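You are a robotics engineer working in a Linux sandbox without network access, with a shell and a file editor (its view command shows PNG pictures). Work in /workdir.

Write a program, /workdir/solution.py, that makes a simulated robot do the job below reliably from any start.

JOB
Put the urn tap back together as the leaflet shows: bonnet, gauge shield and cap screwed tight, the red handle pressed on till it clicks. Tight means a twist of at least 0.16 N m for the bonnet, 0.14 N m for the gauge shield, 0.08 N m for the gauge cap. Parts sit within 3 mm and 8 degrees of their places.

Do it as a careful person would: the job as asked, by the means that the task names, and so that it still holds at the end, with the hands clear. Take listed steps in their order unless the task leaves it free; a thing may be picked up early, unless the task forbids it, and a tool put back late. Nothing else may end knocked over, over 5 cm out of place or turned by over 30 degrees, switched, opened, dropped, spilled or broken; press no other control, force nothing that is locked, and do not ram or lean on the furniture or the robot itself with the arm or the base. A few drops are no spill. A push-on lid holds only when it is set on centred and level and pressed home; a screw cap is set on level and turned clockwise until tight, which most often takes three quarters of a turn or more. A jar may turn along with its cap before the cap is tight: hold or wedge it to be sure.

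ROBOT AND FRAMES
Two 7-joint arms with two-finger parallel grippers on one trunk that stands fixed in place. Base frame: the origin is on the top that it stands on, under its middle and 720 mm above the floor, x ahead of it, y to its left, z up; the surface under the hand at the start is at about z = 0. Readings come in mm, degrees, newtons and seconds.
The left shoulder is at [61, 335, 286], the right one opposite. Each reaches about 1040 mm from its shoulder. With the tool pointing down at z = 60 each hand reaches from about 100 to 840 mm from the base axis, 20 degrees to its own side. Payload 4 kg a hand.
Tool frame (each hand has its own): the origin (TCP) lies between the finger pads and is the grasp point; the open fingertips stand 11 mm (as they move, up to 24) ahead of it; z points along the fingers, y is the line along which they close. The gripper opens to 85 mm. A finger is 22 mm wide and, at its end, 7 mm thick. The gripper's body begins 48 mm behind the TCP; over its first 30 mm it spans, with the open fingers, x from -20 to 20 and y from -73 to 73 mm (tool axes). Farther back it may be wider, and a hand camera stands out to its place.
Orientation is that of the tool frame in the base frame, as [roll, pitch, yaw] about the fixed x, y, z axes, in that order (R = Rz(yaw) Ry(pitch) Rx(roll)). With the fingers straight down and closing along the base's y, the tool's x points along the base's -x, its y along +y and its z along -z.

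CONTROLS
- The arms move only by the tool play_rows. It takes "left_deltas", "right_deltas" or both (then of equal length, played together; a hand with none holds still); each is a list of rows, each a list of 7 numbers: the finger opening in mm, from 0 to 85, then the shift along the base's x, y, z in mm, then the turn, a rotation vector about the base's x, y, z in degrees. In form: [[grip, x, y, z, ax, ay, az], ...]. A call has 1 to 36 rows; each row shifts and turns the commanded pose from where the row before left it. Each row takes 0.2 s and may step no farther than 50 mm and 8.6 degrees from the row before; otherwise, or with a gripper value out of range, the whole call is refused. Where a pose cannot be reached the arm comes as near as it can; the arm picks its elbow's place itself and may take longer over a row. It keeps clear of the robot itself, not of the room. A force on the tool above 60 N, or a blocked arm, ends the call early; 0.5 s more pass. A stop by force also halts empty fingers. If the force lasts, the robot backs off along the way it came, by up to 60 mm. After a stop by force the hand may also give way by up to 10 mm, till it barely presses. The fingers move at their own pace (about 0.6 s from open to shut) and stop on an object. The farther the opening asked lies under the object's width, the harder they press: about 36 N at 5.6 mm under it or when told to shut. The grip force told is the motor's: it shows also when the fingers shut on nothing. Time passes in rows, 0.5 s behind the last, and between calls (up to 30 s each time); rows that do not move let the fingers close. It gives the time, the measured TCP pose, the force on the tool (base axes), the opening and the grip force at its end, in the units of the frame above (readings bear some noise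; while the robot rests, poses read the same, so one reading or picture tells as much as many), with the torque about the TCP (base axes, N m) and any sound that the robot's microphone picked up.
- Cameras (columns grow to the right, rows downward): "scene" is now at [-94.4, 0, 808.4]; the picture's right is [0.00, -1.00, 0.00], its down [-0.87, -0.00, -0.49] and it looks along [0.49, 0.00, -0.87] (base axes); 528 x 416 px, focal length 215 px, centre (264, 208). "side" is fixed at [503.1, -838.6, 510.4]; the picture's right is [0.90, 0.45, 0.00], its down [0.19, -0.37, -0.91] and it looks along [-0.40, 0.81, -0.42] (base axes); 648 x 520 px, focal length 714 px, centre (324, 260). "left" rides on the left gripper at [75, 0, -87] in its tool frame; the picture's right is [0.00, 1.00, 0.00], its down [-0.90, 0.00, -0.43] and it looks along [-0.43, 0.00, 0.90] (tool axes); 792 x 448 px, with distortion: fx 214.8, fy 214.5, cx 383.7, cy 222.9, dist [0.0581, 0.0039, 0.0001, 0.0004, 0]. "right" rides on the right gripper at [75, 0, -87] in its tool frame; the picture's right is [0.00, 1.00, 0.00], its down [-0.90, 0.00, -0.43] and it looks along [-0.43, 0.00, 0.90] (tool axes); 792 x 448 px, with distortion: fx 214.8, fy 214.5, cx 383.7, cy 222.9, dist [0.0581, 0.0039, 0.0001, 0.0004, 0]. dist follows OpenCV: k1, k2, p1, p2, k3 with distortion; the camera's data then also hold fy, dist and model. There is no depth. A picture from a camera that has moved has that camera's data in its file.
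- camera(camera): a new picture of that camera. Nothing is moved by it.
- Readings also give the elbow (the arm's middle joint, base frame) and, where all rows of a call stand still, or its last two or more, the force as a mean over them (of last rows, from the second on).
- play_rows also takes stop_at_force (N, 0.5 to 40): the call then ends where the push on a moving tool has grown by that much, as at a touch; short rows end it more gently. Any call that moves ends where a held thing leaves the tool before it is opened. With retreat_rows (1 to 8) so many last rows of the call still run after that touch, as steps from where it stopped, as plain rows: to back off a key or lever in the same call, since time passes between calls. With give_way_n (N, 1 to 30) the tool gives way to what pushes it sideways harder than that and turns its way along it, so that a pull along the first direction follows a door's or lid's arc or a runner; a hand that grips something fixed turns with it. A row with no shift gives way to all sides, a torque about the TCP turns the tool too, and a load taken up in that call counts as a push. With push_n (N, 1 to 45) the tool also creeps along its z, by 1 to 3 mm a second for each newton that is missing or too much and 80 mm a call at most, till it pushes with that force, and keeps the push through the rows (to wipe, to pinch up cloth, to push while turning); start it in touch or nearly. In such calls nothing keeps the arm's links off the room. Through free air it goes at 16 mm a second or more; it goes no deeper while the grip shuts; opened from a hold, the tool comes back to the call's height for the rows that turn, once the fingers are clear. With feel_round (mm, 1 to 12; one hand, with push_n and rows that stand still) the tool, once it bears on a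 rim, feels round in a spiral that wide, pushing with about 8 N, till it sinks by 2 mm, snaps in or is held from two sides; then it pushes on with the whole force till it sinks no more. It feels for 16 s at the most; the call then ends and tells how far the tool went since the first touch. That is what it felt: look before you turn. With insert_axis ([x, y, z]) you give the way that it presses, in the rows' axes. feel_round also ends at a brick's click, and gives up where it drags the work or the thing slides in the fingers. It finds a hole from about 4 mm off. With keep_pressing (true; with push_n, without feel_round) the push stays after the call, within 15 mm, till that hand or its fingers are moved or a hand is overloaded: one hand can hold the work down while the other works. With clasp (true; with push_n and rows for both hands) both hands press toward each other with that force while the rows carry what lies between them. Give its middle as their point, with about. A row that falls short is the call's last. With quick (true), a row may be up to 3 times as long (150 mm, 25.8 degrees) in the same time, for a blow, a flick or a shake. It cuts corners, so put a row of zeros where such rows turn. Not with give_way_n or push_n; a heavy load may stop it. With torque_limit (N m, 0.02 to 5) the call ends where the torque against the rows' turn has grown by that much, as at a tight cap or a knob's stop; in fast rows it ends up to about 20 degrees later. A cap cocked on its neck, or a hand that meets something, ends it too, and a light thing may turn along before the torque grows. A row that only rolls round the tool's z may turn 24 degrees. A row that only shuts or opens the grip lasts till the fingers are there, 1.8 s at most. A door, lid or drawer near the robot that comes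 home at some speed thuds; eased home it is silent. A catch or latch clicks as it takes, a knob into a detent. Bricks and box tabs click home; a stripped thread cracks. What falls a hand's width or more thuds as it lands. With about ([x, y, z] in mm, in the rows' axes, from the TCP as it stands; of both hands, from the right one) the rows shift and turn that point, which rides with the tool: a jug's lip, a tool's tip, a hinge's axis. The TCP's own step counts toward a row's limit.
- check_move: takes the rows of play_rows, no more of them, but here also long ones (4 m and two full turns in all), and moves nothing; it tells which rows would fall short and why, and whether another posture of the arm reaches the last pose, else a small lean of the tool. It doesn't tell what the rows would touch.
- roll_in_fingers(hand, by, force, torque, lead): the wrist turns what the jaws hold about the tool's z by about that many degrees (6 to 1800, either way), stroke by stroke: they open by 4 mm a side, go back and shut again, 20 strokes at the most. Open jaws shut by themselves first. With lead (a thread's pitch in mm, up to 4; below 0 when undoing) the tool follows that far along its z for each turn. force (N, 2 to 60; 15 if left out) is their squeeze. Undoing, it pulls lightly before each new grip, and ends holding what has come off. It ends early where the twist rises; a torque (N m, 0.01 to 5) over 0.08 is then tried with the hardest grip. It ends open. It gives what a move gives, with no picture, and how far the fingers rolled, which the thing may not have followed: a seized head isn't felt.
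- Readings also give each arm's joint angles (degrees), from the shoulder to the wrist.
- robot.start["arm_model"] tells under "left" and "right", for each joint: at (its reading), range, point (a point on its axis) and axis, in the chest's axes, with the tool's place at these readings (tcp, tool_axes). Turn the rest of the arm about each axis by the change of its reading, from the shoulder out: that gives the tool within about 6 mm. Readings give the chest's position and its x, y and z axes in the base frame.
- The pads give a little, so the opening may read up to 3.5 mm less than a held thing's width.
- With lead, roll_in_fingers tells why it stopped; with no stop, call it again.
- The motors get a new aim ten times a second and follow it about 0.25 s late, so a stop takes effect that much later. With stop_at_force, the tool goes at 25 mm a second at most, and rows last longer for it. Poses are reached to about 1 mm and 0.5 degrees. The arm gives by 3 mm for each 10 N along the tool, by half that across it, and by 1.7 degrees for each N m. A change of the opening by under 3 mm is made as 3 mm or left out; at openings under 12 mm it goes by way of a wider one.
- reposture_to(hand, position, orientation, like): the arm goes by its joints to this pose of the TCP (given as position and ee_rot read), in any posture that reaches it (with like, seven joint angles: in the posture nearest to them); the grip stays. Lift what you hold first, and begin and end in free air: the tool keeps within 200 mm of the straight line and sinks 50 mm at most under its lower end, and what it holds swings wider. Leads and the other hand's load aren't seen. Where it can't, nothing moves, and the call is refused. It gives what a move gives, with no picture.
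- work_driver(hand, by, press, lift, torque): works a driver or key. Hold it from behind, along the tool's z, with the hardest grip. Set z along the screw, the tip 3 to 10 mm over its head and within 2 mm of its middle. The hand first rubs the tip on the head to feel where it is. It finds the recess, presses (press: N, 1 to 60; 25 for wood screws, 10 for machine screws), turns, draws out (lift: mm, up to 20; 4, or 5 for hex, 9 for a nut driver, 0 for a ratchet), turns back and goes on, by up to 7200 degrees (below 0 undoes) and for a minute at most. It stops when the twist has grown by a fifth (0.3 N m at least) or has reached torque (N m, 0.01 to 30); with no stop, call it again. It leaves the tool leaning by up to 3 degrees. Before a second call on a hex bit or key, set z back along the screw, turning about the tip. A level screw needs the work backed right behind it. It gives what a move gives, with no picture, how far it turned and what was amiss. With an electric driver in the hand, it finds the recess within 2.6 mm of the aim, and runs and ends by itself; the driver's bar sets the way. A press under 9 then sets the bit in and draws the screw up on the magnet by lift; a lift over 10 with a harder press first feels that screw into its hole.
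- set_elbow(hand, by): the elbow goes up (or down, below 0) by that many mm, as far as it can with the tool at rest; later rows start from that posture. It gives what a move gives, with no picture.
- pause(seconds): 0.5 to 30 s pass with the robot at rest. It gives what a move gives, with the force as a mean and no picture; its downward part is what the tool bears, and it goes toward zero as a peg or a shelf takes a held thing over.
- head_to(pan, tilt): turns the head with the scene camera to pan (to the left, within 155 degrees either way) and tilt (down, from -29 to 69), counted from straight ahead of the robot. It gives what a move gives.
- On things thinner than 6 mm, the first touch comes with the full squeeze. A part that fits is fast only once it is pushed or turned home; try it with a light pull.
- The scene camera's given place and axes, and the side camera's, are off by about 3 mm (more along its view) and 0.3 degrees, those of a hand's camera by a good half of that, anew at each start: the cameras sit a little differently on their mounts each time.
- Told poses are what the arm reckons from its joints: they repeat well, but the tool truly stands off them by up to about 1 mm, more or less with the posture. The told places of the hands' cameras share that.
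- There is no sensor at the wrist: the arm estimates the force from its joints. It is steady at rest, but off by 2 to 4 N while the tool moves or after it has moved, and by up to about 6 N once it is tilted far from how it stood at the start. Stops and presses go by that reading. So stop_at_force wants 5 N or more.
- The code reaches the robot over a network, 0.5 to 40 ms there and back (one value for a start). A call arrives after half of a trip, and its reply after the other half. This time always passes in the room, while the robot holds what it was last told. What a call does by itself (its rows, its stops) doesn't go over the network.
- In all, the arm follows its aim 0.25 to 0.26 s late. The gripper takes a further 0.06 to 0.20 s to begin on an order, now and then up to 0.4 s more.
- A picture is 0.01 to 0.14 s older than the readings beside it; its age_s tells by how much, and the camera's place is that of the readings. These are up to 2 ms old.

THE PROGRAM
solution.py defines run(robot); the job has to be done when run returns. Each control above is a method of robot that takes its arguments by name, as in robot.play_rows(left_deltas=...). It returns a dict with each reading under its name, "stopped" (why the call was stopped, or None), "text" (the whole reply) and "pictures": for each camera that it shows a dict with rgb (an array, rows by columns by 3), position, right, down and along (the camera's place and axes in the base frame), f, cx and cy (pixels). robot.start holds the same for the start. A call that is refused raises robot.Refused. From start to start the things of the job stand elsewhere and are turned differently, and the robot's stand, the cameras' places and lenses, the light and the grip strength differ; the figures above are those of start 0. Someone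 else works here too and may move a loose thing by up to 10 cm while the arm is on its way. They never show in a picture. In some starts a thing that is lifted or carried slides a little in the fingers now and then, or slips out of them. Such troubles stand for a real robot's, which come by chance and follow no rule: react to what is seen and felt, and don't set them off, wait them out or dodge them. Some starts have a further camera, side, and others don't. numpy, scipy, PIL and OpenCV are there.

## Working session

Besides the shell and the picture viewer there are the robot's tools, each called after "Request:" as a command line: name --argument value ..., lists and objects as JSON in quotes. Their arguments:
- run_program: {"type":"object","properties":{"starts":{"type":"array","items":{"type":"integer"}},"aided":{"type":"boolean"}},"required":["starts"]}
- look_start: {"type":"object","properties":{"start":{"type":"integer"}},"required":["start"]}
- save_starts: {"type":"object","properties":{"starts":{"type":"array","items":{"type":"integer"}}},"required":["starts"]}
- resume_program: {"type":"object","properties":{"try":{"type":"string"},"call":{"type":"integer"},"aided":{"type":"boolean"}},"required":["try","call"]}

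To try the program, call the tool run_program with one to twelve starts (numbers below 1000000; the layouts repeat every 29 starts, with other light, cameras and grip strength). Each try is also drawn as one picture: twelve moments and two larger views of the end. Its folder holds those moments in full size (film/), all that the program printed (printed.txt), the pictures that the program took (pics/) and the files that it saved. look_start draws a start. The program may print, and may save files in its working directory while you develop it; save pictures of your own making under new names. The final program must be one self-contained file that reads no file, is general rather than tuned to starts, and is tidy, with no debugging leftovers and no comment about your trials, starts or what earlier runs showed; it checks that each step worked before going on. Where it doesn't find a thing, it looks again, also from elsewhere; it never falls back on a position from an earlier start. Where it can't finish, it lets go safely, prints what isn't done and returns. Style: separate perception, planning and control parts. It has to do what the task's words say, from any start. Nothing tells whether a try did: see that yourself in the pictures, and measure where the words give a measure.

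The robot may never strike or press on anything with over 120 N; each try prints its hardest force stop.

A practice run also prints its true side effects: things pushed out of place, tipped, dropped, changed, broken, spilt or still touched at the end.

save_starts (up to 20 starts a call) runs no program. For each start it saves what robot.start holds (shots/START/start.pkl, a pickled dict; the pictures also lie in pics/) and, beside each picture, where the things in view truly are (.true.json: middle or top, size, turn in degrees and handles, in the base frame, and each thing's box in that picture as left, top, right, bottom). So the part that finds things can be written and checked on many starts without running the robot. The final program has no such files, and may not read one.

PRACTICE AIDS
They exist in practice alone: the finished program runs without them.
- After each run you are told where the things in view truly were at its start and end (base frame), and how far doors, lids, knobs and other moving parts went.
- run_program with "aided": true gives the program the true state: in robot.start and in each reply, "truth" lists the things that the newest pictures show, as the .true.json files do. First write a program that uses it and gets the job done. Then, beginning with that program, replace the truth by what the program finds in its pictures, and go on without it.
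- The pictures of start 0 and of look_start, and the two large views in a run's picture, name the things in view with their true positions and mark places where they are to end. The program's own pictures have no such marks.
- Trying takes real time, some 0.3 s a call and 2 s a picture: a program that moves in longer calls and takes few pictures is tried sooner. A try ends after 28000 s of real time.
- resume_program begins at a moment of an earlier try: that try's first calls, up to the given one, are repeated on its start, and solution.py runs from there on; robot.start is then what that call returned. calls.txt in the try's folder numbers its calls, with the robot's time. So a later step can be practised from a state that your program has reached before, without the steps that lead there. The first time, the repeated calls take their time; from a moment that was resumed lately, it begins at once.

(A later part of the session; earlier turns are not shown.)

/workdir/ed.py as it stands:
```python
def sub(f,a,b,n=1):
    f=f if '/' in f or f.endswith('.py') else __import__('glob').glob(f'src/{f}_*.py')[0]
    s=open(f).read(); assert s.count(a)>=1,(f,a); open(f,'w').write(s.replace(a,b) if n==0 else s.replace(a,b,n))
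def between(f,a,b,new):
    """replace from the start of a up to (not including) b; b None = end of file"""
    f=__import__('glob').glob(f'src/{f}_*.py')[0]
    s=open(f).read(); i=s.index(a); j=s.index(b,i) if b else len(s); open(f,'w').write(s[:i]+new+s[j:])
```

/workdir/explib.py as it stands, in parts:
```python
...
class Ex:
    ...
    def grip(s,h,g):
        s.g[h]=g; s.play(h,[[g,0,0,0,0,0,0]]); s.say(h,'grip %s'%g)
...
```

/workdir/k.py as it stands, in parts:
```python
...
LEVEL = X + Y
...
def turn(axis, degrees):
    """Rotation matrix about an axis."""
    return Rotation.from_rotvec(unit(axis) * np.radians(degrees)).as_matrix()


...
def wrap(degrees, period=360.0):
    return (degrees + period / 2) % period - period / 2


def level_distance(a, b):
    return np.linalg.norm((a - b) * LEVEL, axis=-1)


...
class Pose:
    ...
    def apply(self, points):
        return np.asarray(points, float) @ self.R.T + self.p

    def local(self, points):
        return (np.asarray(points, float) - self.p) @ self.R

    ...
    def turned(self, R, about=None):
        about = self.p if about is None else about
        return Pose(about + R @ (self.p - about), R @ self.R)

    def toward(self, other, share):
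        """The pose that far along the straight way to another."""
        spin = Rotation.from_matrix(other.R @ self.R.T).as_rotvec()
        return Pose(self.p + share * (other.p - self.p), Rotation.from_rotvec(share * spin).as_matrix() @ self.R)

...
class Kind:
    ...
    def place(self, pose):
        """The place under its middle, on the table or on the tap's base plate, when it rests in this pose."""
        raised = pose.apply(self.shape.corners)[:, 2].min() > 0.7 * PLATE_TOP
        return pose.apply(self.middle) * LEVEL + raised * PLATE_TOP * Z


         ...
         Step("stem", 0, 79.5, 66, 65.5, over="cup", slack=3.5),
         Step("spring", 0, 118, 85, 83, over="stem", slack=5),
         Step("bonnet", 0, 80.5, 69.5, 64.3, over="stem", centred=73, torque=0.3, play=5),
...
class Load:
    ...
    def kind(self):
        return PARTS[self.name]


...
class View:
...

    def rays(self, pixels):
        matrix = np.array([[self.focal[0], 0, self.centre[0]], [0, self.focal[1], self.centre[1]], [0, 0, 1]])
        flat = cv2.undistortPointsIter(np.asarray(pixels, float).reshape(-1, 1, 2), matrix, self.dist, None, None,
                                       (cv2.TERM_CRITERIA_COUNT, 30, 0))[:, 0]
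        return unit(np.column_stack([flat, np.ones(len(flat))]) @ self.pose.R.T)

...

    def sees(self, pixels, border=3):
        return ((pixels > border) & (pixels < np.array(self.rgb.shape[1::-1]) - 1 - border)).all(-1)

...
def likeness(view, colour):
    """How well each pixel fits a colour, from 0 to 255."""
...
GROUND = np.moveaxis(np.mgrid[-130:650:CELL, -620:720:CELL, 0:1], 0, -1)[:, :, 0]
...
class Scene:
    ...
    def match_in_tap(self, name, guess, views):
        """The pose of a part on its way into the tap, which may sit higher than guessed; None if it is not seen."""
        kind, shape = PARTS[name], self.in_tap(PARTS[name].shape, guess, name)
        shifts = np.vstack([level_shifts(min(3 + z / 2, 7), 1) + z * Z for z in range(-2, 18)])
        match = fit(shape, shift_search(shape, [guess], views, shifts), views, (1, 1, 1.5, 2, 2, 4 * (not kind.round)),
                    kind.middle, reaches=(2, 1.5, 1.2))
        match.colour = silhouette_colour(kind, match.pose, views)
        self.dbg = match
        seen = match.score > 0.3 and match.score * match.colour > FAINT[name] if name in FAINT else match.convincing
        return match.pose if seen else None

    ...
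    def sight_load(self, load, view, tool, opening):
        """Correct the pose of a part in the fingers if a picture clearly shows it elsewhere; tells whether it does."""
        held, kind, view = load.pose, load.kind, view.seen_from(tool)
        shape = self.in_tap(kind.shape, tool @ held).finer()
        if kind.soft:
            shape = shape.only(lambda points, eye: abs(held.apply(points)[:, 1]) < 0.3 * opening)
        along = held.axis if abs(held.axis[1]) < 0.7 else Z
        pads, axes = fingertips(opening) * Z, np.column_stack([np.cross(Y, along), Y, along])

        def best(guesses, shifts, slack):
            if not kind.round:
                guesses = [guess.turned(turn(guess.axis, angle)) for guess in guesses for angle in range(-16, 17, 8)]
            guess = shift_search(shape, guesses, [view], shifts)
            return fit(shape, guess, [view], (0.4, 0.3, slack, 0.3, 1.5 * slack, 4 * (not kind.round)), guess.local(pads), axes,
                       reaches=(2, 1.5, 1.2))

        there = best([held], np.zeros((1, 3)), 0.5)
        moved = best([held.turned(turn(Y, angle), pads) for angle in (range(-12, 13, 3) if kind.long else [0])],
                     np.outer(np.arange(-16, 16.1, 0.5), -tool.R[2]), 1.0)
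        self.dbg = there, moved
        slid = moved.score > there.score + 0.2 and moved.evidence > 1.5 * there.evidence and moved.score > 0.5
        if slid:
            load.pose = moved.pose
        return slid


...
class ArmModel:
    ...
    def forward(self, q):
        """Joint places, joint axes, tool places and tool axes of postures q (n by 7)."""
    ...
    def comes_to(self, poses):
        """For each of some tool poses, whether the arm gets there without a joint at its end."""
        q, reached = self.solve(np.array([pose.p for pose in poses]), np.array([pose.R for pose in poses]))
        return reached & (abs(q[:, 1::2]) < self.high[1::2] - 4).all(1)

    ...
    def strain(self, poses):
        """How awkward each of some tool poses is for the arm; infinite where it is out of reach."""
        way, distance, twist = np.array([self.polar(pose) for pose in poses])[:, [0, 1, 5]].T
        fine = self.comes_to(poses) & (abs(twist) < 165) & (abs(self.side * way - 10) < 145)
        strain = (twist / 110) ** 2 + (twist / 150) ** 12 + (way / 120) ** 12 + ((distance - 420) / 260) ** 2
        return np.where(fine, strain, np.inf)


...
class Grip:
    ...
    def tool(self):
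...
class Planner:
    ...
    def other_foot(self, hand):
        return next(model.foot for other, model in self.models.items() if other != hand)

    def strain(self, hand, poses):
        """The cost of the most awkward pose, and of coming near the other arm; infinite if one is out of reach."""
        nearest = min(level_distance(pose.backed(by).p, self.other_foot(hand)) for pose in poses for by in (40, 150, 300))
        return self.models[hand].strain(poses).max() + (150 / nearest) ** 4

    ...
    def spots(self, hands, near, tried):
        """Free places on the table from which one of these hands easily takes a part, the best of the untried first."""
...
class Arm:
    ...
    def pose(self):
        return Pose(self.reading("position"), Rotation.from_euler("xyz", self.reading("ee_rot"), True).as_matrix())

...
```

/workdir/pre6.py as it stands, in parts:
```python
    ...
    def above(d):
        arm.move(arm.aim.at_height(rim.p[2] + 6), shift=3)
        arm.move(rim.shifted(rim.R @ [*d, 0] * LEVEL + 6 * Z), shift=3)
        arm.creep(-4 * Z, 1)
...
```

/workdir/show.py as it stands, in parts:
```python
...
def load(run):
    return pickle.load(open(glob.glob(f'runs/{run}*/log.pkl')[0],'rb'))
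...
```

View /workdir/v/a.png

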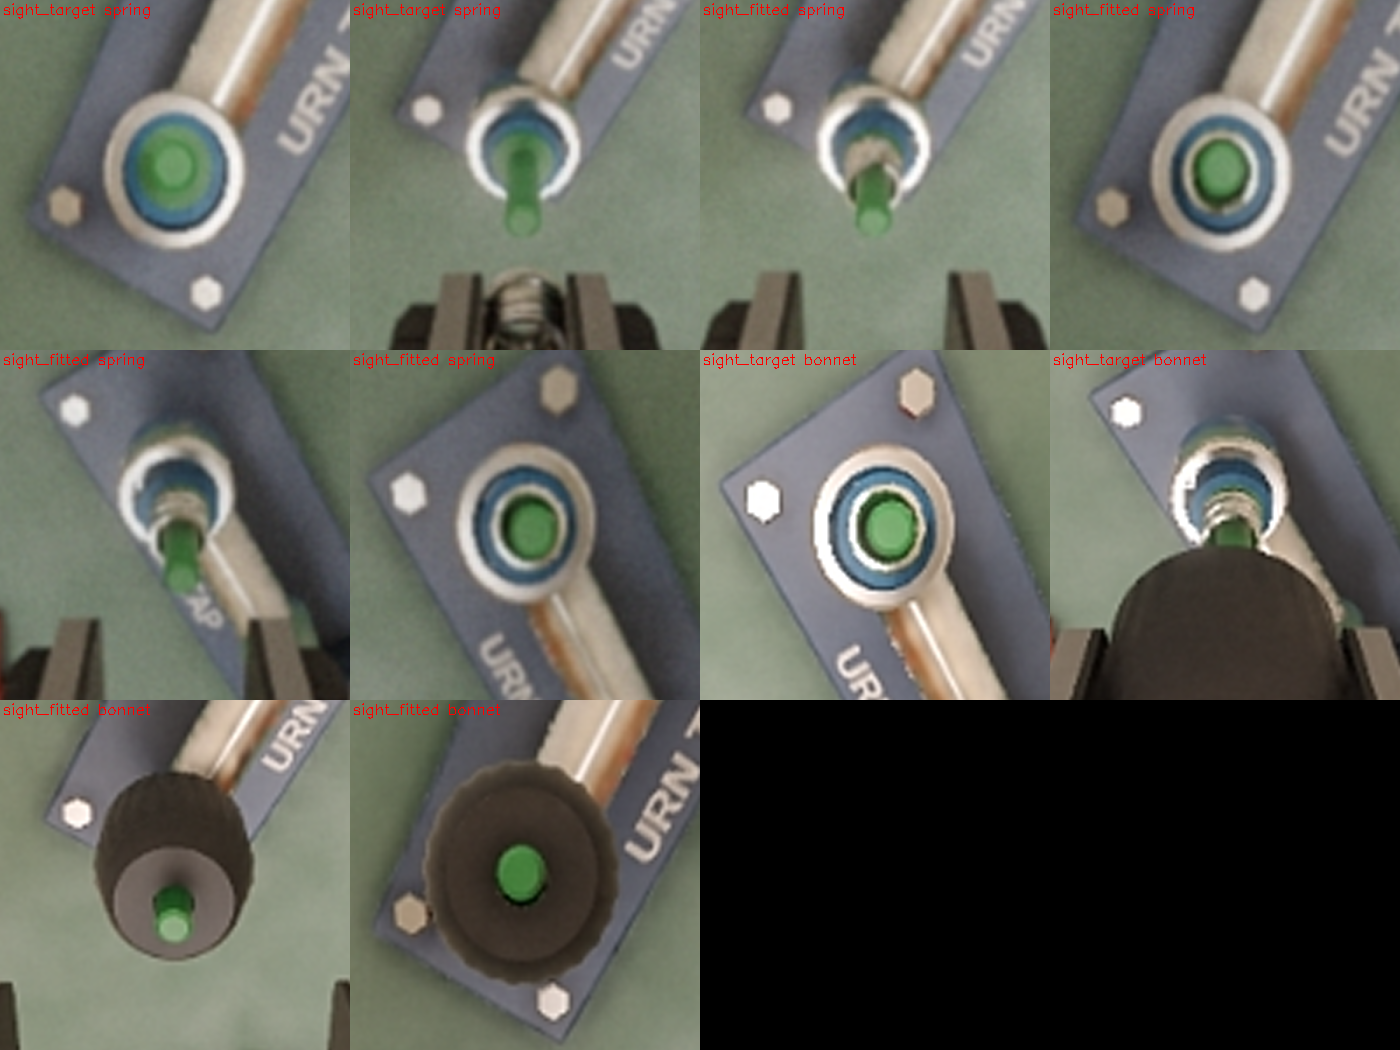

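```bash
cd /workdir && python - <<'E'
from ed import *
sub('c','over="stem", slack=5)','over="stem", slack=8)')
sub('g','        self.dbg = match\n','')
sub('g','        self.dbg = there, moved\n','')
E
cat > mk.sh <<'E'
# mk.sh : dev build; mk.sh final : the final file
cat src/*.py dev.py > k.py
if [ "$1" = final ]; then cat src/*.py > solution.py; else
cat src/*.py wrap.py | sed 's/^        seen = match.score > 0.3/        self.dbg = match\n&/; s/^        slid = moved.score/        self.dbg = there, moved\n&/' > solution.py; fi
E
sh mk.sh final; cat src/a_geometry.py src/h_kin.py; python -m pyflakes solution.py 2>&1 | head; awk 'length>120' solution.py | wc -l; awk 'length>125' solution.py | wc -l; awk '{ if (length>m) m=length } END {print m}' solution.py
python - <<'E'
import ast,re
s=open('solution.py').read(); t=ast.parse(s); names=set()
for n in ast.walk(t):
    if isinstance(n,(ast.FunctionDef,ast.ClassDef)): names.add(n.name)
    if isinstance(n,(ast.Import,ast.ImportFrom)): names|={a.asname or a.name for a in n.names}
    if isinstance(n,ast.Name) and isinstance(n.ctx,ast.Store): names.add(n.id)
    if isinstance(n,ast.Attribute) and isinstance(n.ctx,ast.Store): names.add(n.attr)
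    if isinstance(n,ast.arg): names.add(n.arg)
print('used once:',[n for n in names if len(re.findall(r'\b'+n+r'\b',s))<2])
for f in ast.walk(t):
    if isinstance(f,ast.FunctionDef):
        st={n.id for n in ast.walk(f) if isinstance(n,ast.Name) and isinstance(n.ctx,ast.Store)}|{a.arg for a in f.args.args}
        ld={n.id for n in ast.walk(f) if isinstance(n,ast.Name) and isinstance(n.ctx,ast.Load)}
        if st-ld-{'_','self'}: print(f.name,st-ld-{'_','self'})
E
```

```text
"""Reassemble the urn tap with a two-armed robot, in the order of its leaflet.

Lengths are in mm, angles in degrees, places in the robot's base frame unless said otherwise.
Sections: geometry and models, perception, planning, control, the job.
"""
from contextlib import suppress
from copy import copy
from dataclasses import dataclass, field
from functools import reduce
from itertools import accumulate, chain, cycle, islice, product
from types import SimpleNamespace

import cv2
import numpy as np
from scipy import ndimage
from scipy.spatial.transform import Rotation

# ======================================================================================
# Geometry
# ======================================================================================

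HANDS = ("left", "right")
X, Y, Z = np.eye(3)
LEVEL = X + Y


def unit(v):
    v = np.asarray(v, float)
    return v / np.maximum(np.linalg.norm(v, axis=-1, keepdims=True), 1e-12)


def turn(axis, degrees):
    """Rotation matrix about an axis."""
    return Rotation.from_rotvec(unit(axis) * np.radians(degrees)).as_matrix()


def heading(degrees):
    """Level unit vector."""
    return np.array([np.cos(np.radians(degrees)), np.sin(np.radians(degrees)), 0.0])


def bearing(v):
    return np.degrees(np.arctan2(v[1], v[0]))


def wrap(degrees, period=360.0):
    return (degrees + period / 2) % period - period / 2


def level_distance(a, b):
    return np.linalg.norm((a - b) * LEVEL, axis=-1)


def angle_between(a, b):
    return np.degrees(np.arccos(np.clip(unit(a) @ unit(b), -1, 1)))


def swing(a, b):
    """The shortest rotation that takes direction a to direction b."""
    axis = np.cross(a, b)
    if np.linalg.norm(axis) < 1e-9:
        axis = np.cross(a, X if abs(a[0]) < 0.9 else Y)
    return turn(axis, angle_between(a, b))


@dataclass(frozen=True)
class Pose:
    """A frame: origin p, and axes as the columns of R."""
    p: np.ndarray
    R: np.ndarray = field(default_factory=lambda: np.eye(3))

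    def __matmul__(self, other):
        return Pose(self.p + self.R @ other.p, self.R @ other.R)

    def inverse(self):
        return Pose(-self.R.T @ self.p, self.R.T)

    def apply(self, points):
        return np.asarray(points, float) @ self.R.T + self.p

    def local(self, points):
        return (np.asarray(points, float) - self.p) @ self.R

    def shifted(self, by):
        return Pose(self.p + by, self.R)

    def turned(self, R, about=None):
        about = self.p if about is None else about
        return Pose(about + R @ (self.p - about), R @ self.R)

    def toward(self, other, share):
        """The pose that far along the straight way to another."""
        spin = Rotation.from_matrix(other.R @ self.R.T).as_rotvec()
        return Pose(self.p + share * (other.p - self.p), Rotation.from_rotvec(share * spin).as_matrix() @ self.R)

    def gap(self, other):
        """Distance and angle to another pose."""
        return np.linalg.norm(other.p - self.p), np.degrees(Rotation.from_matrix(other.R @ self.R.T).magnitude())

    def at_height(self, z):
        return Pose(self.p * LEVEL + z * Z, self.R)

    def backed(self, by):
        """The pose drawn back along its own z."""
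        return self.shifted(-by * self.axis)

    @property
    def axis(self):
        return self.R[:, 2]


def at(x=0.0, y=0.0, z=0.0, R=np.eye(3)):
    return Pose(np.array([x, y, z], float), R)


def tool_down(yaw):
    """Tool axes with the fingers straight down and the hand's camera on the side that yaw names."""
    return np.column_stack([heading(yaw), heading(yaw - 90), -Z])



# ======================================================================================
# Planning
# ======================================================================================


class ArmModel:
    """Kinematics of one seven-joint arm, for many postures at a time."""

    def __init__(self, description, chest):
        self.reference = np.array(description["at"], float)
        self.low, self.high = np.array(description["range"], float).T
        self.points = chest.apply(description["point"])
        self.axes = unit(np.array(description["axis"], float) @ chest.R.T)
        self.tool = chest @ Pose(np.array(description["tcp"], float),
                                 Rotation.from_matrix(np.array(description["tool_axes"]).T).as_matrix())
        points, axes, _, _ = (a[0] for a in self.forward(np.zeros((1, 7))))
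        self.foot = points[0] * [1, 1, 0]
        self.shoulder = np.array([*points[0, :2], points[1, 2]])
        self.upper, self.fore = points[3, 2] - points[1, 2], points[5, 2] - points[3, 2]
        self.stretched = self.forward(np.zeros((1, 7)))[3][0]
        self.hand = self.forward(np.zeros((1, 7)))[2][0, 2] - points[5, 2]
        self.signs, self.side = np.sign(axes[:, 1] + axes[:, 2]), np.sign(self.foot[1])

    def forward(self, q):
        """Joint places, joint axes, tool places and tool axes of postures q (n by 7)."""
        q = np.radians(np.atleast_2d(q) - self.reference)
        R, p = np.broadcast_to(np.eye(3), (len(q), 3, 3)), np.zeros((len(q), 3))
        points, axes = [], []
        for j in range(7):
            points.append(R @ self.points[j] + p)
            axes.append(R @ self.axes[j])
            K = np.cross(np.eye(3), self.axes[j])
            R = R @ (np.eye(3) + np.sin(q[:, j, None, None]) * K + (1 - np.cos(q[:, j, None, None])) * (K @ K))
            p = points[-1] - R @ self.points[j]
        return np.stack(points, 1), np.stack(axes, 1), R @ self.tool.p + p, R @ self.tool.R

    def links(self, q):
        """Convex pieces that enclose the upper arm and the forearm."""
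        joints = self.forward(q)[0][0]
        ball = 55 * unit(np.array([corner for corner in product((-1, 0, 1), repeat=3) if any(corner)]))
        places = np.vstack([np.linspace(self.shoulder, joints[3], 5), np.linspace(joints[3], joints[5], 5)])
        return [np.vstack([a + ball, b + ball]) for a, b in zip(places, places[1:])]

    def follow(self, q, p, R, rounds=4):
        """Postures near q that put the tool at places p with axes R, and whether they do."""
        q, lever = np.array(np.atleast_2d(q), float), 200.0
        for n in range(rounds + 1):
            points, axes, at, has = self.forward(q)
            spin = Rotation.from_matrix(R @ has.transpose(0, 2, 1)).as_rotvec()
            error = np.hstack([p - at, lever * spin])
            if n == rounds:
                return q, np.linalg.norm(error, axis=1) < 1.5
            J = np.concatenate([np.cross(axes, at[:, None] - points), lever * axes], 2)
            weights = np.linalg.solve(J.transpose(0, 2, 1) @ J + 25.0 * np.eye(6), error[..., None])
            q += np.degrees((J @ weights)[..., 0])

    def sweep(self, q, poses):
        """Points from mid upper arm to wrist, while the joints take the least way from posture q through tool poses."""
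        postures = accumulate(poses, lambda q, pose: self.follow(q, pose.p, pose.R, rounds=2)[0][0], initial=q)
        _, shoulder, _, elbow, _, wrist, _ = np.moveaxis(self.forward(list(postures))[0], 1, 0)
        return np.concatenate([np.linspace(shoulder, elbow, 6)[3:], np.linspace(elbow, wrist, 7)[1:-1]])

    def solve(self, p, R):
        """Postures for tool places p and axes R, with the elbow at its highest, and whether they reach them."""
        wrist = p - self.hand * R[:, :, 2] - self.shoulder
        span = np.linalg.norm(wrist, axis=1, keepdims=True)
        ahead = unit(wrist)
        outward = np.cross(ahead, unit(np.cross(Z, ahead)))
        along = np.clip((self.upper ** 2 - self.fore ** 2 + span ** 2) / (2 * span), -self.upper, self.upper)
        upper = unit(ahead * along + outward * np.sqrt(np.maximum(self.upper ** 2 - along ** 2, 1.0)))
        fore = unit(wrist - upper * self.upper)
        q, frame = np.zeros((len(p), 7)), np.broadcast_to(np.eye(3), R.shape)
        for j, link in ((0, upper), (2, fore), (4, R[:, :, 2])):
            v = np.einsum("nji,nj->ni", frame, link)
            q[:, j], q[:, j + 1] = np.arctan2(v[:, 1], v[:, 0]), np.arccos(np.clip(v[:, 2], -1, 1))
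            frame = frame @ Rotation.from_euler("ZY", q[:, j:j + 2]).as_matrix()
        rest = frame.transpose(0, 2, 1) @ R @ self.stretched.T
        q[:, 6] = np.arctan2(rest[:, 1, 0], rest[:, 0, 0])
        q, reached = self.follow(np.degrees(q) * self.signs, p, R)
        return wrap(q), reached

    def overreach(self, pose):
        """The level shift by which a tool pose lies beyond what the nearly stretched arm reaches."""
        wrist = pose.p - self.hand * pose.axis - self.shoulder
        reach = np.sqrt(max((0.98 * (self.upper + self.fore)) ** 2 - wrist[2] ** 2, 0))
        return unit(wrist * LEVEL) * max(np.hypot(*wrist[:2]) - reach, 0)

    def polar(self, pose, twist_near=0.0):
        """A tool pose as the arm has it: the wrist's bearing and distance, the tool's height, lean (two) and twist."""
        wrist = pose.p - self.hand * pose.axis - self.foot
        R = turn(Z, -bearing(wrist)) @ pose.R
        lean = Rotation.from_matrix(swing(-Z, R[:, 2]))
        twist = twist_near + wrap(bearing(lean.inv().apply(R[:, 0])) - twist_near)
        return np.array([bearing(wrist), np.hypot(*wrist[:2]), pose.p[2], *lean.as_rotvec(degrees=True)[:2], twist])

    def unpolar(self, polar):
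        way, distance, height, *lean, twist = polar
        R = turn(Z, way) @ Rotation.from_rotvec([*lean, 0], degrees=True).as_matrix() @ tool_down(twist)
        return Pose((self.foot + distance * heading(way) + self.hand * R[:, 2]) * [1, 1, 0] + height * Z, R)

    def arc(self, start, end, twist_near=0.0):
        """Poses from start to end that go round the arm's foot and do not wind up the wrist."""
        a, b = self.polar(start, twist_near), self.polar(end)
        n = int(np.ceil(max(abs(b - a) / [15, 150, 150, 20, 20, 30]) + 1e-6))
        return [self.unpolar(a + (b - a) * k / n) for k in range(1, n + 1)]

    def station(self, way, distance, height, twist):
        """A pose with the fingers straight down; way and twist count outward, to the arm's own side."""
        return self.unpolar([self.side * way, distance, height, 0, 0, self.side * twist])

    def comes_to(self, poses):
        """For each of some tool poses, whether the arm gets there without a joint at its end."""
        q, reached = self.solve(np.array([pose.p for pose in poses]), np.array([pose.R for pose in poses]))
        return reached & (abs(q[:, 1::2]) < self.high[1::2] - 4).all(1)

    def within_reach(self, poses):
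        """Those of some tool poses that the arm gets to without being stretched out."""
        return [pose for pose, fine in zip(poses, self.comes_to(poses)) if fine and np.linalg.norm(self.overreach(pose)) < 1]

    def strain(self, poses):
        """How awkward each of some tool poses is for the arm; infinite where it is out of reach."""
        way, distance, twist = np.array([self.polar(pose) for pose in poses])[:, [0, 1, 5]].T
        fine = self.comes_to(poses) & (abs(twist) < 165) & (abs(self.side * way - 10) < 145)
        strain = (twist / 110) ** 2 + (twist / 150) ** 12 + (way / 120) ** 12 + ((distance - 420) / 260) ** 2
        return np.where(fine, strain, np.inf)
python3.13: No module named pyflakes
30
9
135
used once: ['__matmul__', 'on_level', '__post_init__']
edges {'eye'}
```

```bash
cd /workdir && python - <<'E'
from ed import *
between('d','    def rays(self','    def sees(self','')
sub('h','''        points, axes, _, _ = (a[0] for a in self.forward(np.zeros((1, 7))))''','''        points, axes, tool, self.stretched = (a[0] for a in self.forward(np.zeros((1, 7))))''')
sub('h','''        self.stretched = self.forward(np.zeros((1, 7)))[3][0]
        self.hand = self.forward(np.zeros((1, 7)))[2][0, 2] - points[5, 2]
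''','''        self.hand = tool[2] - points[5, 2]
''')
sub('h','* [1, 1, 0]','* LEVEL',0)
sub('h','points, axes, at, has = self.forward(q)','points, axes, place, has = self.forward(q)')
sub('h','[p - at, lever','[p - place, lever')
sub('h','at[:, None] - points','place[:, None] - points')
E
awk 'length>120 {print FILENAME": "$0}' src/*.py; grep -n "\.rays\|on_level" src/*.py
```

```text
src/c_models.py:                                     Block([-6.9, -4.7, 16.2], [6.9, 4.7, 49.4], 3.7)), "red", grip=20, waists=(12, 42), dip=8.7),
src/c_models.py:         rings=[(0, 3.1), (14, 7.9), (17.3, 7.9), (17.3, 4), (52.3, 3.3)])), "green", grip=30, waists=(38,), dip=6.7, level=12),
src/d_view.py:                 cv2.fillConvexPoly(mask, cv2.convexHull(np.round(self.project(points) * 8).astype(np.int32)), 1, shift=3)
src/f_colour.py:             like = np.maximum(likeness(view, "mat") > 0, cv2.morphologyEx(np.uint8(wood), cv2.MORPH_OPEN, np.ones((9, 9))))
src/f_colour.py:                         glass=ramp(light - cv2.medianBlur(np.uint8(np.clip(light * 100 + 128, 0, 255)), 41) / 100 + 1.28,
src/f_colour.py:     """A map of the table: 1 where some view sees bare table through this height, 0 where none does, a half where unseen."""
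src/f_colour.py:     mat = np.any([ndimage.binary_opening(sampled(view, "mat", beyond)[0] > 0.5, np.ones((9, 9))) for view in views], axis=0)
src/g_find.py:     guesses = [guess.turned(turn(Z, yaw), middle) for yaw in np.linspace(-turns, turns, 2 * int(0.8 * turns ** 0.5) + 1)]
src/g_find.py:         self.free = self.strange = None  # maps of the free mat, and of the unknown things that have been there all along
src/g_find.py:         return np.minimum(ndimage.map_coordinates(self.clutter, cells, order=1, mode="nearest"), self.wall - points[..., 0])
src/g_find.py:                 self.find(name, views, self.handled[name].last_place if name in self.handled else self.seen_at.get(name))
src/g_find.py:         match = fit(shape, guess, nearest_views(views, guess.apply([[0, 0, 90]])), (0.6, 0.6, 0.3, 0.5, 0.5, 0), reaches=(2, 1.5, 1.2))
src/g_find.py:         """Note where a part is that may be in the tap; tells whether it sits in its place. The last view looks straight down."""
src/g_find.py:         self.tap = tap = fit(shape, guess, views, (2, 2, 1.5, 0.15, 0.15, 1), [step.x, 0, 60], reaches=(2, 1.5, 1.2)).pose
src/g_find.py:             return fit(shape, guess, [view], (0.4, 0.3, slack, 0.3, 1.5 * slack, 4 * (not kind.round)), guess.local(pads), axes,
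src/h_kin.py:         return [pose for pose, fine in zip(poses, self.comes_to(poses)) if fine and np.linalg.norm(self.overreach(pose)) < 1]
src/i_plan.py:         dense += [a.toward(b, share) for share in np.linspace(0, 1, int(max(distance / shift, angle / spin) - 0.01) + 2)[1:]]
src/i_plan.py:         return [Grip(kind, part, yaw, lean, 0, kind.waists[0]) for yaw in range(0, 360, 15) for lean in range(-59, 72, 10)]
src/i_plan.py:         nearest = min(level_distance(pose.backed(by).p, self.other_foot(hand)) for pose in poses for by in (40, 150, 300))
src/i_plan.py:                 needed = np.minimum(first + 0.15 * level_distance(places, start.p), last + 0.15 * level_distance(places, goal.p))
src/i_plan.py:                 cost += self.scene.room(np.linspace(near.apply(CAMERA), tool.p, 20), name).min() < 0  # its view is blocked
src/i_plan.py:                 plans += [Plan(hand, [look, between, near, tool, lifted, out], cost + grip.cost + self.strain(hand, [look, tool]),
src/i_plan.py:         spots = GROUND[::12, ::12][ndimage.uniform_filter(np.float32(self.scene.free), 25, mode="constant")[::12, ::12] > 0.93]
src/i_plan.py:         """Plans to put a held part where it is better taken again: a pose above, the one to let go at, one to leave by."""
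src/i_plan.py:                 lowest = min((down @ load.pose).apply(kind.shape.corners)[:, 2].min(), down.apply(empty)[:, 2].min() - 1)
src/i_plan.py:             hover, lowest = (Pose(tap.apply([step.x, 0, z]) - R @ load.pose.p, R) for z in (step.clears + HOVER, step.rests))
src/i_plan.py:                 cost = self.strain(hand, [look, lowest]) + (2 / room if room > 2 else np.inf) + (look.p[2] - hover.p[2]) / 90
src/m_arm.py:         """Turn what is between the fingers along a thread; tells whether that torque was reached, and after what turn."""
src/m_arm.py:                 self.body.call("reposture_to", hand=self.hand, position=pose.p.tolist(), like=self.usual_posture(pose).tolist(),
src/p_job.py:         plan = self.begin(self.planner.set_downs(arm.hand, arm.aim, load, arm.opening, inserters, self.spots[load.name]))
```

```bash
cd /workdir && cat mk.sh && wc -l src/*.py && awk 'length>120 {print FILENAME":"FNR": "$0}' src/*.py
```

```text
# mk.sh : dev build; mk.sh final : the final file
cat src/*.py dev.py > k.py
if [ "$1" = final ]; then cat src/*.py > solution.py; else
cat src/*.py wrap.py | sed 's/^        seen = match.score > 0.3/        self.dbg = match\n&/; s/^        slid = moved.score/        self.dbg = there, moved\n&/' > solution.py; fi
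   119 src/a_geometry.py
   153 src/b_shapes.py
   192 src/c_models.py
   101 src/d_view.py
    97 src/e_fit.py
    89 src/f_colour.py
   372 src/g_find.py
   126 src/h_kin.py
   306 src/i_plan.py
   217 src/m_arm.py
   358 src/p_job.py
  2130 total
src/c_models.py:84:                                     Block([-6.9, -4.7, 16.2], [6.9, 4.7, 49.4], 3.7)), "red", grip=20, waists=(12, 42), dip=8.7),
src/c_models.py:89:         rings=[(0, 3.1), (14, 7.9), (17.3, 7.9), (17.3, 4), (52.3, 3.3)])), "green", grip=30, waists=(38,), dip=6.7, level=12),
src/d_view.py:51:                 cv2.fillConvexPoly(mask, cv2.convexHull(np.round(self.project(points) * 8).astype(np.int32)), 1, shift=3)
src/f_colour.py:37:             like = np.maximum(likeness(view, "mat") > 0, cv2.morphologyEx(np.uint8(wood), cv2.MORPH_OPEN, np.ones((9, 9))))
src/f_colour.py:41:                         glass=ramp(light - cv2.medianBlur(np.uint8(np.clip(light * 100 + 128, 0, 255)), 41) / 100 + 1.28,
src/f_colour.py:80:     """A map of the table: 1 where some view sees bare table through this height, 0 where none does, a half where unseen."""
src/f_colour.py:88:     mat = np.any([ndimage.binary_opening(sampled(view, "mat", beyond)[0] > 0.5, np.ones((9, 9))) for view in views], axis=0)
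src/g_find.py:73:     guesses = [guess.turned(turn(Z, yaw), middle) for yaw in np.linspace(-turns, turns, 2 * int(0.8 * turns ** 0.5) + 1)]
src/g_find.py:166:         self.free = self.strange = None  # maps of the free mat, and of the unknown things that have been there all along
src/g_find.py:198:         return np.minimum(ndimage.map_coordinates(self.clutter, cells, order=1, mode="nearest"), self.wall - points[..., 0])
src/g_find.py:221:                 self.find(name, views, self.handled[name].last_place if name in self.handled else self.seen_at.get(name))
src/g_find.py:264:         match = fit(shape, guess, nearest_views(views, guess.apply([[0, 0, 90]])), (0.6, 0.6, 0.3, 0.5, 0.5, 0), reaches=(2, 1.5, 1.2))
src/g_find.py:319:         """Note where a part is that may be in the tap; tells whether it sits in its place. The last view looks straight down."""
src/g_find.py:338:         self.tap = tap = fit(shape, guess, views, (2, 2, 1.5, 0.15, 0.15, 1), [step.x, 0, 60], reaches=(2, 1.5, 1.2)).pose
src/g_find.py:363:             return fit(shape, guess, [view], (0.4, 0.3, slack, 0.3, 1.5 * slack, 4 * (not kind.round)), guess.local(pads), axes,
src/h_kin.py:119:         return [pose for pose, fine in zip(poses, self.comes_to(poses)) if fine and np.linalg.norm(self.overreach(pose)) < 1]
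src/i_plan.py:33:         dense += [a.toward(b, share) for share in np.linspace(0, 1, int(max(distance / shift, angle / spin) - 0.01) + 2)[1:]]
src/i_plan.py:101:         return [Grip(kind, part, yaw, lean, 0, kind.waists[0]) for yaw in range(0, 360, 15) for lean in range(-59, 72, 10)]
src/i_plan.py:167:         nearest = min(level_distance(pose.backed(by).p, self.other_foot(hand)) for pose in poses for by in (40, 150, 300))
src/i_plan.py:192:                 needed = np.minimum(first + 0.15 * level_distance(places, start.p), last + 0.15 * level_distance(places, goal.p))
src/i_plan.py:222:                 cost += self.scene.room(np.linspace(near.apply(CAMERA), tool.p, 20), name).min() < 0  # its view is blocked
src/i_plan.py:223:                 plans += [Plan(hand, [look, between, near, tool, lifted, out], cost + grip.cost + self.strain(hand, [look, tool]),
src/i_plan.py:242:         spots = GROUND[::12, ::12][ndimage.uniform_filter(np.float32(self.scene.free), 25, mode="constant")[::12, ::12] > 0.93]
src/i_plan.py:253:         """Plans to put a held part where it is better taken again: a pose above, the one to let go at, one to leave by."""
src/i_plan.py:260:                 lowest = min((down @ load.pose).apply(kind.shape.corners)[:, 2].min(), down.apply(empty)[:, 2].min() - 1)
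src/i_plan.py:287:             hover, lowest = (Pose(tap.apply([step.x, 0, z]) - R @ load.pose.p, R) for z in (step.clears + HOVER, step.rests))
src/i_plan.py:291:                 cost = self.strain(hand, [look, lowest]) + (2 / room if room > 2 else np.inf) + (look.p[2] - hover.p[2]) / 90
src/m_arm.py:193:         """Turn what is between the fingers along a thread; tells whether that torque was reached, and after what turn."""
src/m_arm.py:213:                 self.body.call("reposture_to", hand=self.hand, position=pose.p.tolist(), like=self.usual_posture(pose).tolist(),
src/p_job.py:167:         plan = self.begin(self.planner.set_downs(arm.hand, arm.aim, load, arm.opening, inserters, self.spots[load.name]))
```

```bash
cd /workdir && cp -r src src_bak_060pre && for f in src/*.py; do awk 'length>120 {print FNR}' $f | while read n; do echo "--- $f:$n"; sed -n "$((n-1)),$((n+1))p" $f; done; done
```

```text
--- src/c_models.py:84
    handle=Kind("tap handle", Shape(Lathe([(0, 10), (16.2, 10)], [(0, 5), (12, 5)]),
                                    Block([-6.9, -4.7, 16.2], [6.9, 4.7, 49.4], 3.7)), "red", grip=20, waists=(12, 42), dip=8.7),
    seal=Kind("gauge seal", Shape(Lathe([(0, 7), (8, 7)], [(0, 3), (8, 3)]), spacing=0.8),
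--- src/c_models.py:89
        [(0, 3.1), (2, 4), (14, 4), (14, 7.9), (17.3, 7.9), (17.3, 4), (50.7, 4), (52.5, 3.1)],
        rings=[(0, 3.1), (14, 7.9), (17.3, 7.9), (17.3, 4), (52.3, 3.3)])), "green", grip=30, waists=(38,), dip=6.7, level=12),
    shield=Kind("gauge shield", Shape(Lathe(
--- src/d_view.py:51
            if len(points):
                cv2.fillConvexPoly(mask, cv2.convexHull(np.round(self.project(points) * 8).astype(np.int32)), 1, shift=3)
        return mask
--- src/f_colour.py:37
            wood = (np.hypot(red - 0.36, blue + 0.1) < 0.14) & (abs(light) < 0.6)
            like = np.maximum(likeness(view, "mat") > 0, cv2.morphologyEx(np.uint8(wood), cv2.MORPH_OPEN, np.ones((9, 9))))
        else:
--- src/f_colour.py:41
                        metal=np.maximum(grey * ramp(light, -1.0, -0.5), ramp(light, 0.25, 0.45) * (strength < 0.35)),
                        glass=ramp(light - cv2.medianBlur(np.uint8(np.clip(light * 100 + 128, 0, 255)), 41) / 100 + 1.28,
                                   0.02, 0.08) * (strength < 0.2))[colour]
--- src/f_colour.py:80
def bare_map(views, level):
    """A map of the table: 1 where some view sees bare table through this height, 0 where none does, a half where unseen."""
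    bare, shown = np.any([np.array(sampled(view, "bare", GROUND + level * Z)) > 0.5 for view in views], axis=0)
--- src/f_colour.py:88
    beyond = GROUND + 400 * X
    mat = np.any([ndimage.binary_opening(sampled(view, "mat", beyond)[0] > 0.5, np.ones((9, 9))) for view in views], axis=0)
    return beyond[mat.sum(1) > 40, 0, 0].max(initial=GROUND[-1, 0, 0] - 50)
--- src/g_find.py:73
    pixel = np.linalg.norm(views[0].pose.p - middle) / views[0].focal[0]
    guesses = [guess.turned(turn(Z, yaw), middle) for yaw in np.linspace(-turns, turns, 2 * int(0.8 * turns ** 0.5) + 1)]
    guess = shift_search(kind.shape, guesses, views, level_shifts(reach, max(pixel, reach / 10)))
--- src/g_find.py:166
        self.tap = self.block = None
        self.free = self.strange = None  # maps of the free mat, and of the unknown things that have been there all along
        self.clutter = self.wall = None  # a grid of distances from unknown things, and how far ahead the wall is
--- src/g_find.py:198
        cells = np.moveaxis((points - GROUND[0, 0]) / ROOM_CELL, -1, 0)
        return np.minimum(ndimage.map_coordinates(self.clutter, cells, order=1, mode="nearest"), self.wall - points[..., 0])

--- src/g_find.py:221
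            if name not in self.fitted and name not in self.loose:
                self.find(name, views, self.handled[name].last_place if name in self.handled else self.seen_at.get(name))
        self.wall = self.wall or far_edge(views)
--- src/g_find.py:264
        shape = PARTS["tube"].shape.only(lambda points, eye: points[:, 2] > 40)
        match = fit(shape, guess, nearest_views(views, guess.apply([[0, 0, 90]])), (0.6, 0.6, 0.3, 0.5, 0.5, 0), reaches=(2, 1.5, 1.2))
        return match.pose if match.score > 0.08 else None
--- src/g_find.py:319
    def sight_fitted(self, step, views):
        """Note where a part is that may be in the tap; tells whether it sits in its place. The last view looks straight down."""
        name, home = step.part, self.tap @ at(step.x, 0, step.home)
--- src/g_find.py:338
        guess = shift_search(shape, [Pose(self.tap.p * LEVEL, turn(Z, yaw_of(self.tap)))], views, level_shifts(4, 0.8))
        self.tap = tap = fit(shape, guess, views, (2, 2, 1.5, 0.15, 0.15, 1), [step.x, 0, 60], reaches=(2, 1.5, 1.2)).pose
        rim = shape.only(lambda points, eye: (level_distance(points, step.x * X) < 16) & (points[:, 2] > 50))
--- src/g_find.py:363
            guess = shift_search(shape, guesses, [view], shifts)
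            return fit(shape, guess, [view], (0.4, 0.3, slack, 0.3, 1.5 * slack, 4 * (not kind.round)), guess.local(pads), axes,
                       reaches=(2, 1.5, 1.2))
--- src/h_kin.py:119
        """Those of some tool poses that the arm gets to without being stretched out."""
        return [pose for pose, fine in zip(poses, self.comes_to(poses)) if fine and np.linalg.norm(self.overreach(pose)) < 1]

--- src/i_plan.py:33
        distance, angle = a.gap(b)
        dense += [a.toward(b, share) for share in np.linspace(0, 1, int(max(distance / shift, angle / spin) - 0.01) + 2)[1:]]
    return dense
--- src/i_plan.py:101
    if tilt_of(part) != 90:
        return [Grip(kind, part, yaw, lean, 0, kind.waists[0]) for yaw in range(0, 360, 15) for lean in range(-59, 72, 10)]
    ends = [part] + [part.turned(turn(Z, 180), part.apply(kind.middle))] * kind.two_ended
--- src/i_plan.py:167
        """The cost of the most awkward pose, and of coming near the other arm; infinite if one is out of reach."""
        nearest = min(level_distance(pose.backed(by).p, self.other_foot(hand)) for pose in poses for by in (40, 150, 300))
        return self.models[hand].strain(poses).max() + (150 / nearest) ** 4
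--- src/i_plan.py:192
                places = np.array([pose.p for pose in across])
                needed = np.minimum(first + 0.15 * level_distance(places, start.p), last + 0.15 * level_distance(places, goal.p))
                if (min(pose.apply(points)[:, 2].min() for pose in across) > TRAVEL_HEIGHT * far
--- src/i_plan.py:222
            if look and self.crowding(filled([between, near]), points, name) < 2:
                cost += self.scene.room(np.linspace(near.apply(CAMERA), tool.p, 20), name).min() < 0  # its view is blocked
                plans += [Plan(hand, [look, between, near, tool, lifted, out], cost + grip.cost + self.strain(hand, [look, tool]),
--- src/i_plan.py:223
                cost += self.scene.room(np.linspace(near.apply(CAMERA), tool.p, 20), name).min() < 0  # its view is blocked
                plans += [Plan(hand, [look, between, near, tool, lifted, out], cost + grip.cost + self.strain(hand, [look, tool]),
                               grip.opening, grip.part, not grip.waist) for hand in hands]
--- src/i_plan.py:242
        """Free places on the table from which one of these hands easily takes a part, the best of the untried first."""
        spots = GROUND[::12, ::12][ndimage.uniform_filter(np.float32(self.scene.free), 25, mode="constant")[::12, ::12] > 0.93]
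        spots = spots[level_distance(spots, self.scene.tap.p) < 330]
--- src/i_plan.py:253
    def set_downs(self, hand, tool, load, opening, inserters, tried=()):
        """Plans to put a held part where it is better taken again: a pose above, the one to let go at, one to leave by."""
        kind, empty, loaded = load.kind, hand_points(opening + 12), hand_points(opening, load)
--- src/i_plan.py:260
                down = tool.turned(turn(Z, yaw))
                lowest = min((down @ load.pose).apply(kind.shape.corners)[:, 2].min(), down.apply(empty)[:, 2].min() - 1)
                down = down.shifted(spot - (down @ load.pose).apply(kind.middle) * LEVEL - lowest * Z)
--- src/i_plan.py:287
            R = swing(tool_down(yaw) @ load.pose.axis, Z) @ tool_down(yaw)
            hover, lowest = (Pose(tap.apply([step.x, 0, z]) - R @ load.pose.p, R) for z in (step.clears + HOVER, step.rests))
            look = self.overhead(hover, loaded, 12)
--- src/i_plan.py:291
                room = self.clearances([lowest.backed(by) for by in (4, 20, 45)], empty, step.over).min()
                cost = self.strain(hand, [look, lowest]) + (2 / room if room > 2 else np.inf) + (look.p[2] - hover.p[2]) / 90
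                plans.append(Plan(hand, [look, hover.at_height(look.p[2]), hover, lowest], cost, kind.width + 12))
--- src/m_arm.py:193
    def roll(self, degrees, torque):
        """Turn what is between the fingers along a thread; tells whether that torque was reached, and after what turn."""
        self.load = None
--- src/m_arm.py:213
            with suppress(Trouble):
                self.body.call("reposture_to", hand=self.hand, position=pose.p.tolist(), like=self.usual_posture(pose).tolist(),
                               orientation=Rotation.from_matrix(pose.R).as_euler("xyz", degrees=True).tolist())
--- src/p_job.py:167
        self.scene.sight_load(load, arm.picture(), arm.pose, arm.opening)
        plan = self.begin(self.planner.set_downs(arm.hand, arm.aim, load, arm.opening, inserters, self.spots[load.name]))
        if not plan:
```

```bash
cd /workdir && cat > wrap_lines.py <<'EOF'
import glob, ast
def brk(prefix, marker, indent):
    """break the line before `marker` (must be unique in the file)"""
    f = glob.glob(f"src/{prefix}_*.py")[0]
    s = open(f).read()
    before, after = marker.split("|")
    assert s.count(before + after) == 1, (f, marker, s.count(before + after))
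    s = s.replace(before + after, before.rstrip() + "\n" + " " * indent + after.lstrip())
    open(f, "w").write(s)
def rep(prefix, old, new):
    f = glob.glob(f"src/{prefix}_*.py")[0]
    s = open(f).read()
    assert s.count(old) == 1, (f, old)
    open(f, "w").write(s.replace(old, new))
brk("c", '49.4], 3.7)), |"red"', 16)
brk("c", '(52.3, 3.3)])), |"green"', 8)
brk("d", '.astype(np.int32)), |1, shift=3)', 35)
brk("f", 'likeness(view, "mat") > 0, |cv2.morphologyEx', 30)
brk("f", '0, 255)), 41) / 100 |+ 1.28,', 35)
rep("f", '+ 1.28,\n                                   0.02, 0.08)', '+ 1.28, 0.02, 0.08)')
rep("f", '"""A map of the table: 1 where some view sees bare table through this height, 0 where none does, a half where unseen."""',
         '"""A map of the table: 1 where a view sees bare table through this height, 0 where none does, 0.5 where unseen."""')
brk("f", '> 0.5, np.ones((9, 9))) |for view in views], axis=0)', 18)
brk("g", 'guess.turned(turn(Z, yaw), middle) |for yaw in np.linspace(-turns', 15)
brk("g", 'order=1, mode="nearest"), |self.wall - points', 26)
brk("g", '(0.6, 0.6, 0.3, 0.5, 0.5, 0), |reaches', 20)
rep("g", '"""Note where a part is that may be in the tap; tells whether it sits in its place. The last view looks straight down."""',
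         '"""Note where a part is that may be in the tap; tells whether it is seated. The last view is from above."""')
brk("g", '[step.x, 0, 60], |reaches', 29)
brk("g", '4 * (not kind.round)), |guess.local(pads), axes,', 23)
rep("g", 'guess.local(pads), axes,\n                       reaches', 'guess.local(pads), axes, reaches')
brk("h", 'zip(poses, self.comes_to(poses)) |if fine', 16)
brk("i", 'dense += [a.toward(b, share) |for share', 18)
brk("i", 'lean, 0, kind.waists[0]) |for yaw in range(0, 360, 15)', 16)
brk("i", 'level_distance(places, start.p), |last + 0.15', 36)
brk("i", '[look, between, near, tool, lifted, out], |cost + grip.cost', 31)
brk("i", 'spots = GROUND[::12, ::12][|ndimage.uniform_filter', 12)
rep("i", '"""Plans to put a held part where it is better taken again: a pose above, the one to let go at, one to leave by."""',
         '"""Plans to put a held part where it is better taken again: poses above it, to let go at and to leave by."""')
brk("i", 'kind.shape.corners)[:, 2].min(), |down.apply(empty)', 29)
brk("i", 'R @ load.pose.p, R) |for z in (step.clears', 29)
rep("i", 'cost = self.strain(hand, [look, lowest]) + (2 / room if room > 2 else np.inf) + (look.p[2] - hover.p[2]) / 90',
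         'cost = (self.strain(hand, [look, lowest]) + (2 / room if room > 2 else np.inf)\n                        + (look.p[2] - hover.p[2]) / 90)')
rep("m", '"""Turn what is between the fingers along a thread; tells whether that torque was reached, and after what turn."""',
         '"""Turn what the fingers hold along a thread; tells whether that torque was reached, and after what turn."""')
brk("m", 'position=pose.p.tolist(), |like=self.usual', 31)
brk("p", 'arm.opening, inserters, |self.spots[load.name]', 49)
brk("i", 'self.other_foot(hand)) |for pose in poses for by', 22)

def tree(d):
    t = ast.parse("".join(open(f).read() for f in sorted(glob.glob(d + "/*.py"))))
    for n in ast.walk(t):
        if isinstance(n, (ast.FunctionDef, ast.ClassDef, ast.Module)) and ast.get_docstring(n):
            n.body[0].value.value = ""
    return ast.dump(t)
print("same:", tree("src") == tree("src_bak_060pre"))
EOF
python wrap_lines.py; awk 'length>120 {print FILENAME":"FNR": "$0}' src/*.py; sh mk.sh final; diff -r src_bak_059 src_bak_060pre
```

```text
same: True
src/g_find.py:167:         self.free = self.strange = None  # maps of the free mat, and of the unknown things that have been there all along
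src/g_find.py:223:                 self.find(name, views, self.handled[name].last_place if name in self.handled else self.seen_at.get(name))
src/i_plan.py:226:                 cost += self.scene.room(np.linspace(near.apply(CAMERA), tool.p, 20), name).min() < 0  # its view is blocked
diff -r src_bak_059/c_models.py src_bak_060pre/c_models.py
125c125
<          Step("spring", 0, 118, 85, 83, over="stem", slack=5),
---
>          Step("spring", 0, 118, 85, 83, over="stem", slack=8),
diff -r src_bak_059/d_view.py src_bak_060pre/d_view.py
36,46d35
<     def rays(self, pixels):
<         matrix = np.array([[self.focal[0], 0, self.centre[0]], [0, self.focal[1], self.centre[1]], [0, 0, 1]])
<         flat = cv2.undistortPointsIter(np.asarray(pixels, float).reshape(-1, 1, 2), matrix, self.dist, None, None,
<                                        (cv2.TERM_CRITERIA_COUNT, 30, 0))[:, 0]
<         return unit(np.column_stack([flat, np.ones(len(flat))]) @ self.pose.R.T)
< 
<     def on_level(self, pixels, z):
<         """Where the rays of pixels meet the level z."""
<         rays = self.rays(pixels)
<         return self.pose.p + rays * (z - self.pose.p[2]) / np.minimum(rays[:, 2:], -1e-3)
< 
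diff -r src_bak_059/g_find.py src_bak_060pre/g_find.py
315d314
<         self.dbg = match
370d368
<         self.dbg = there, moved
diff -r src_bak_059/h_kin.py src_bak_060pre/h_kin.py
18,19c18,19
<         points, axes, _, _ = (a[0] for a in self.forward(np.zeros((1, 7))))
<         self.foot = points[0] * [1, 1, 0]
---
>         points, axes, tool, self.stretched = (a[0] for a in self.forward(np.zeros((1, 7))))
>         self.foot = points[0] * LEVEL
22,23c22
<         self.stretched = self.forward(np.zeros((1, 7)))[3][0]
<         self.hand = self.forward(np.zeros((1, 7)))[2][0, 2] - points[5, 2]
---
>         self.hand = tool[2] - points[5, 2]
50c49
<             points, axes, at, has = self.forward(q)
---
>             points, axes, place, has = self.forward(q)
52c51
<             error = np.hstack([p - at, lever * spin])
---
>             error = np.hstack([p - place, lever * spin])
55c54
<             J = np.concatenate([np.cross(axes, at[:, None] - points), lever * axes], 2)
---
>             J = np.concatenate([np.cross(axes, place[:, None] - points), lever * axes], 2)
101c100
<         return Pose((self.foot + distance * heading(way) + self.hand * R[:, 2]) * [1, 1, 0] + height * Z, R)
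---
>         return Pose((self.foot + distance * heading(way) + self.hand * R[:, 2]) * LEVEL + height * Z, R)
```

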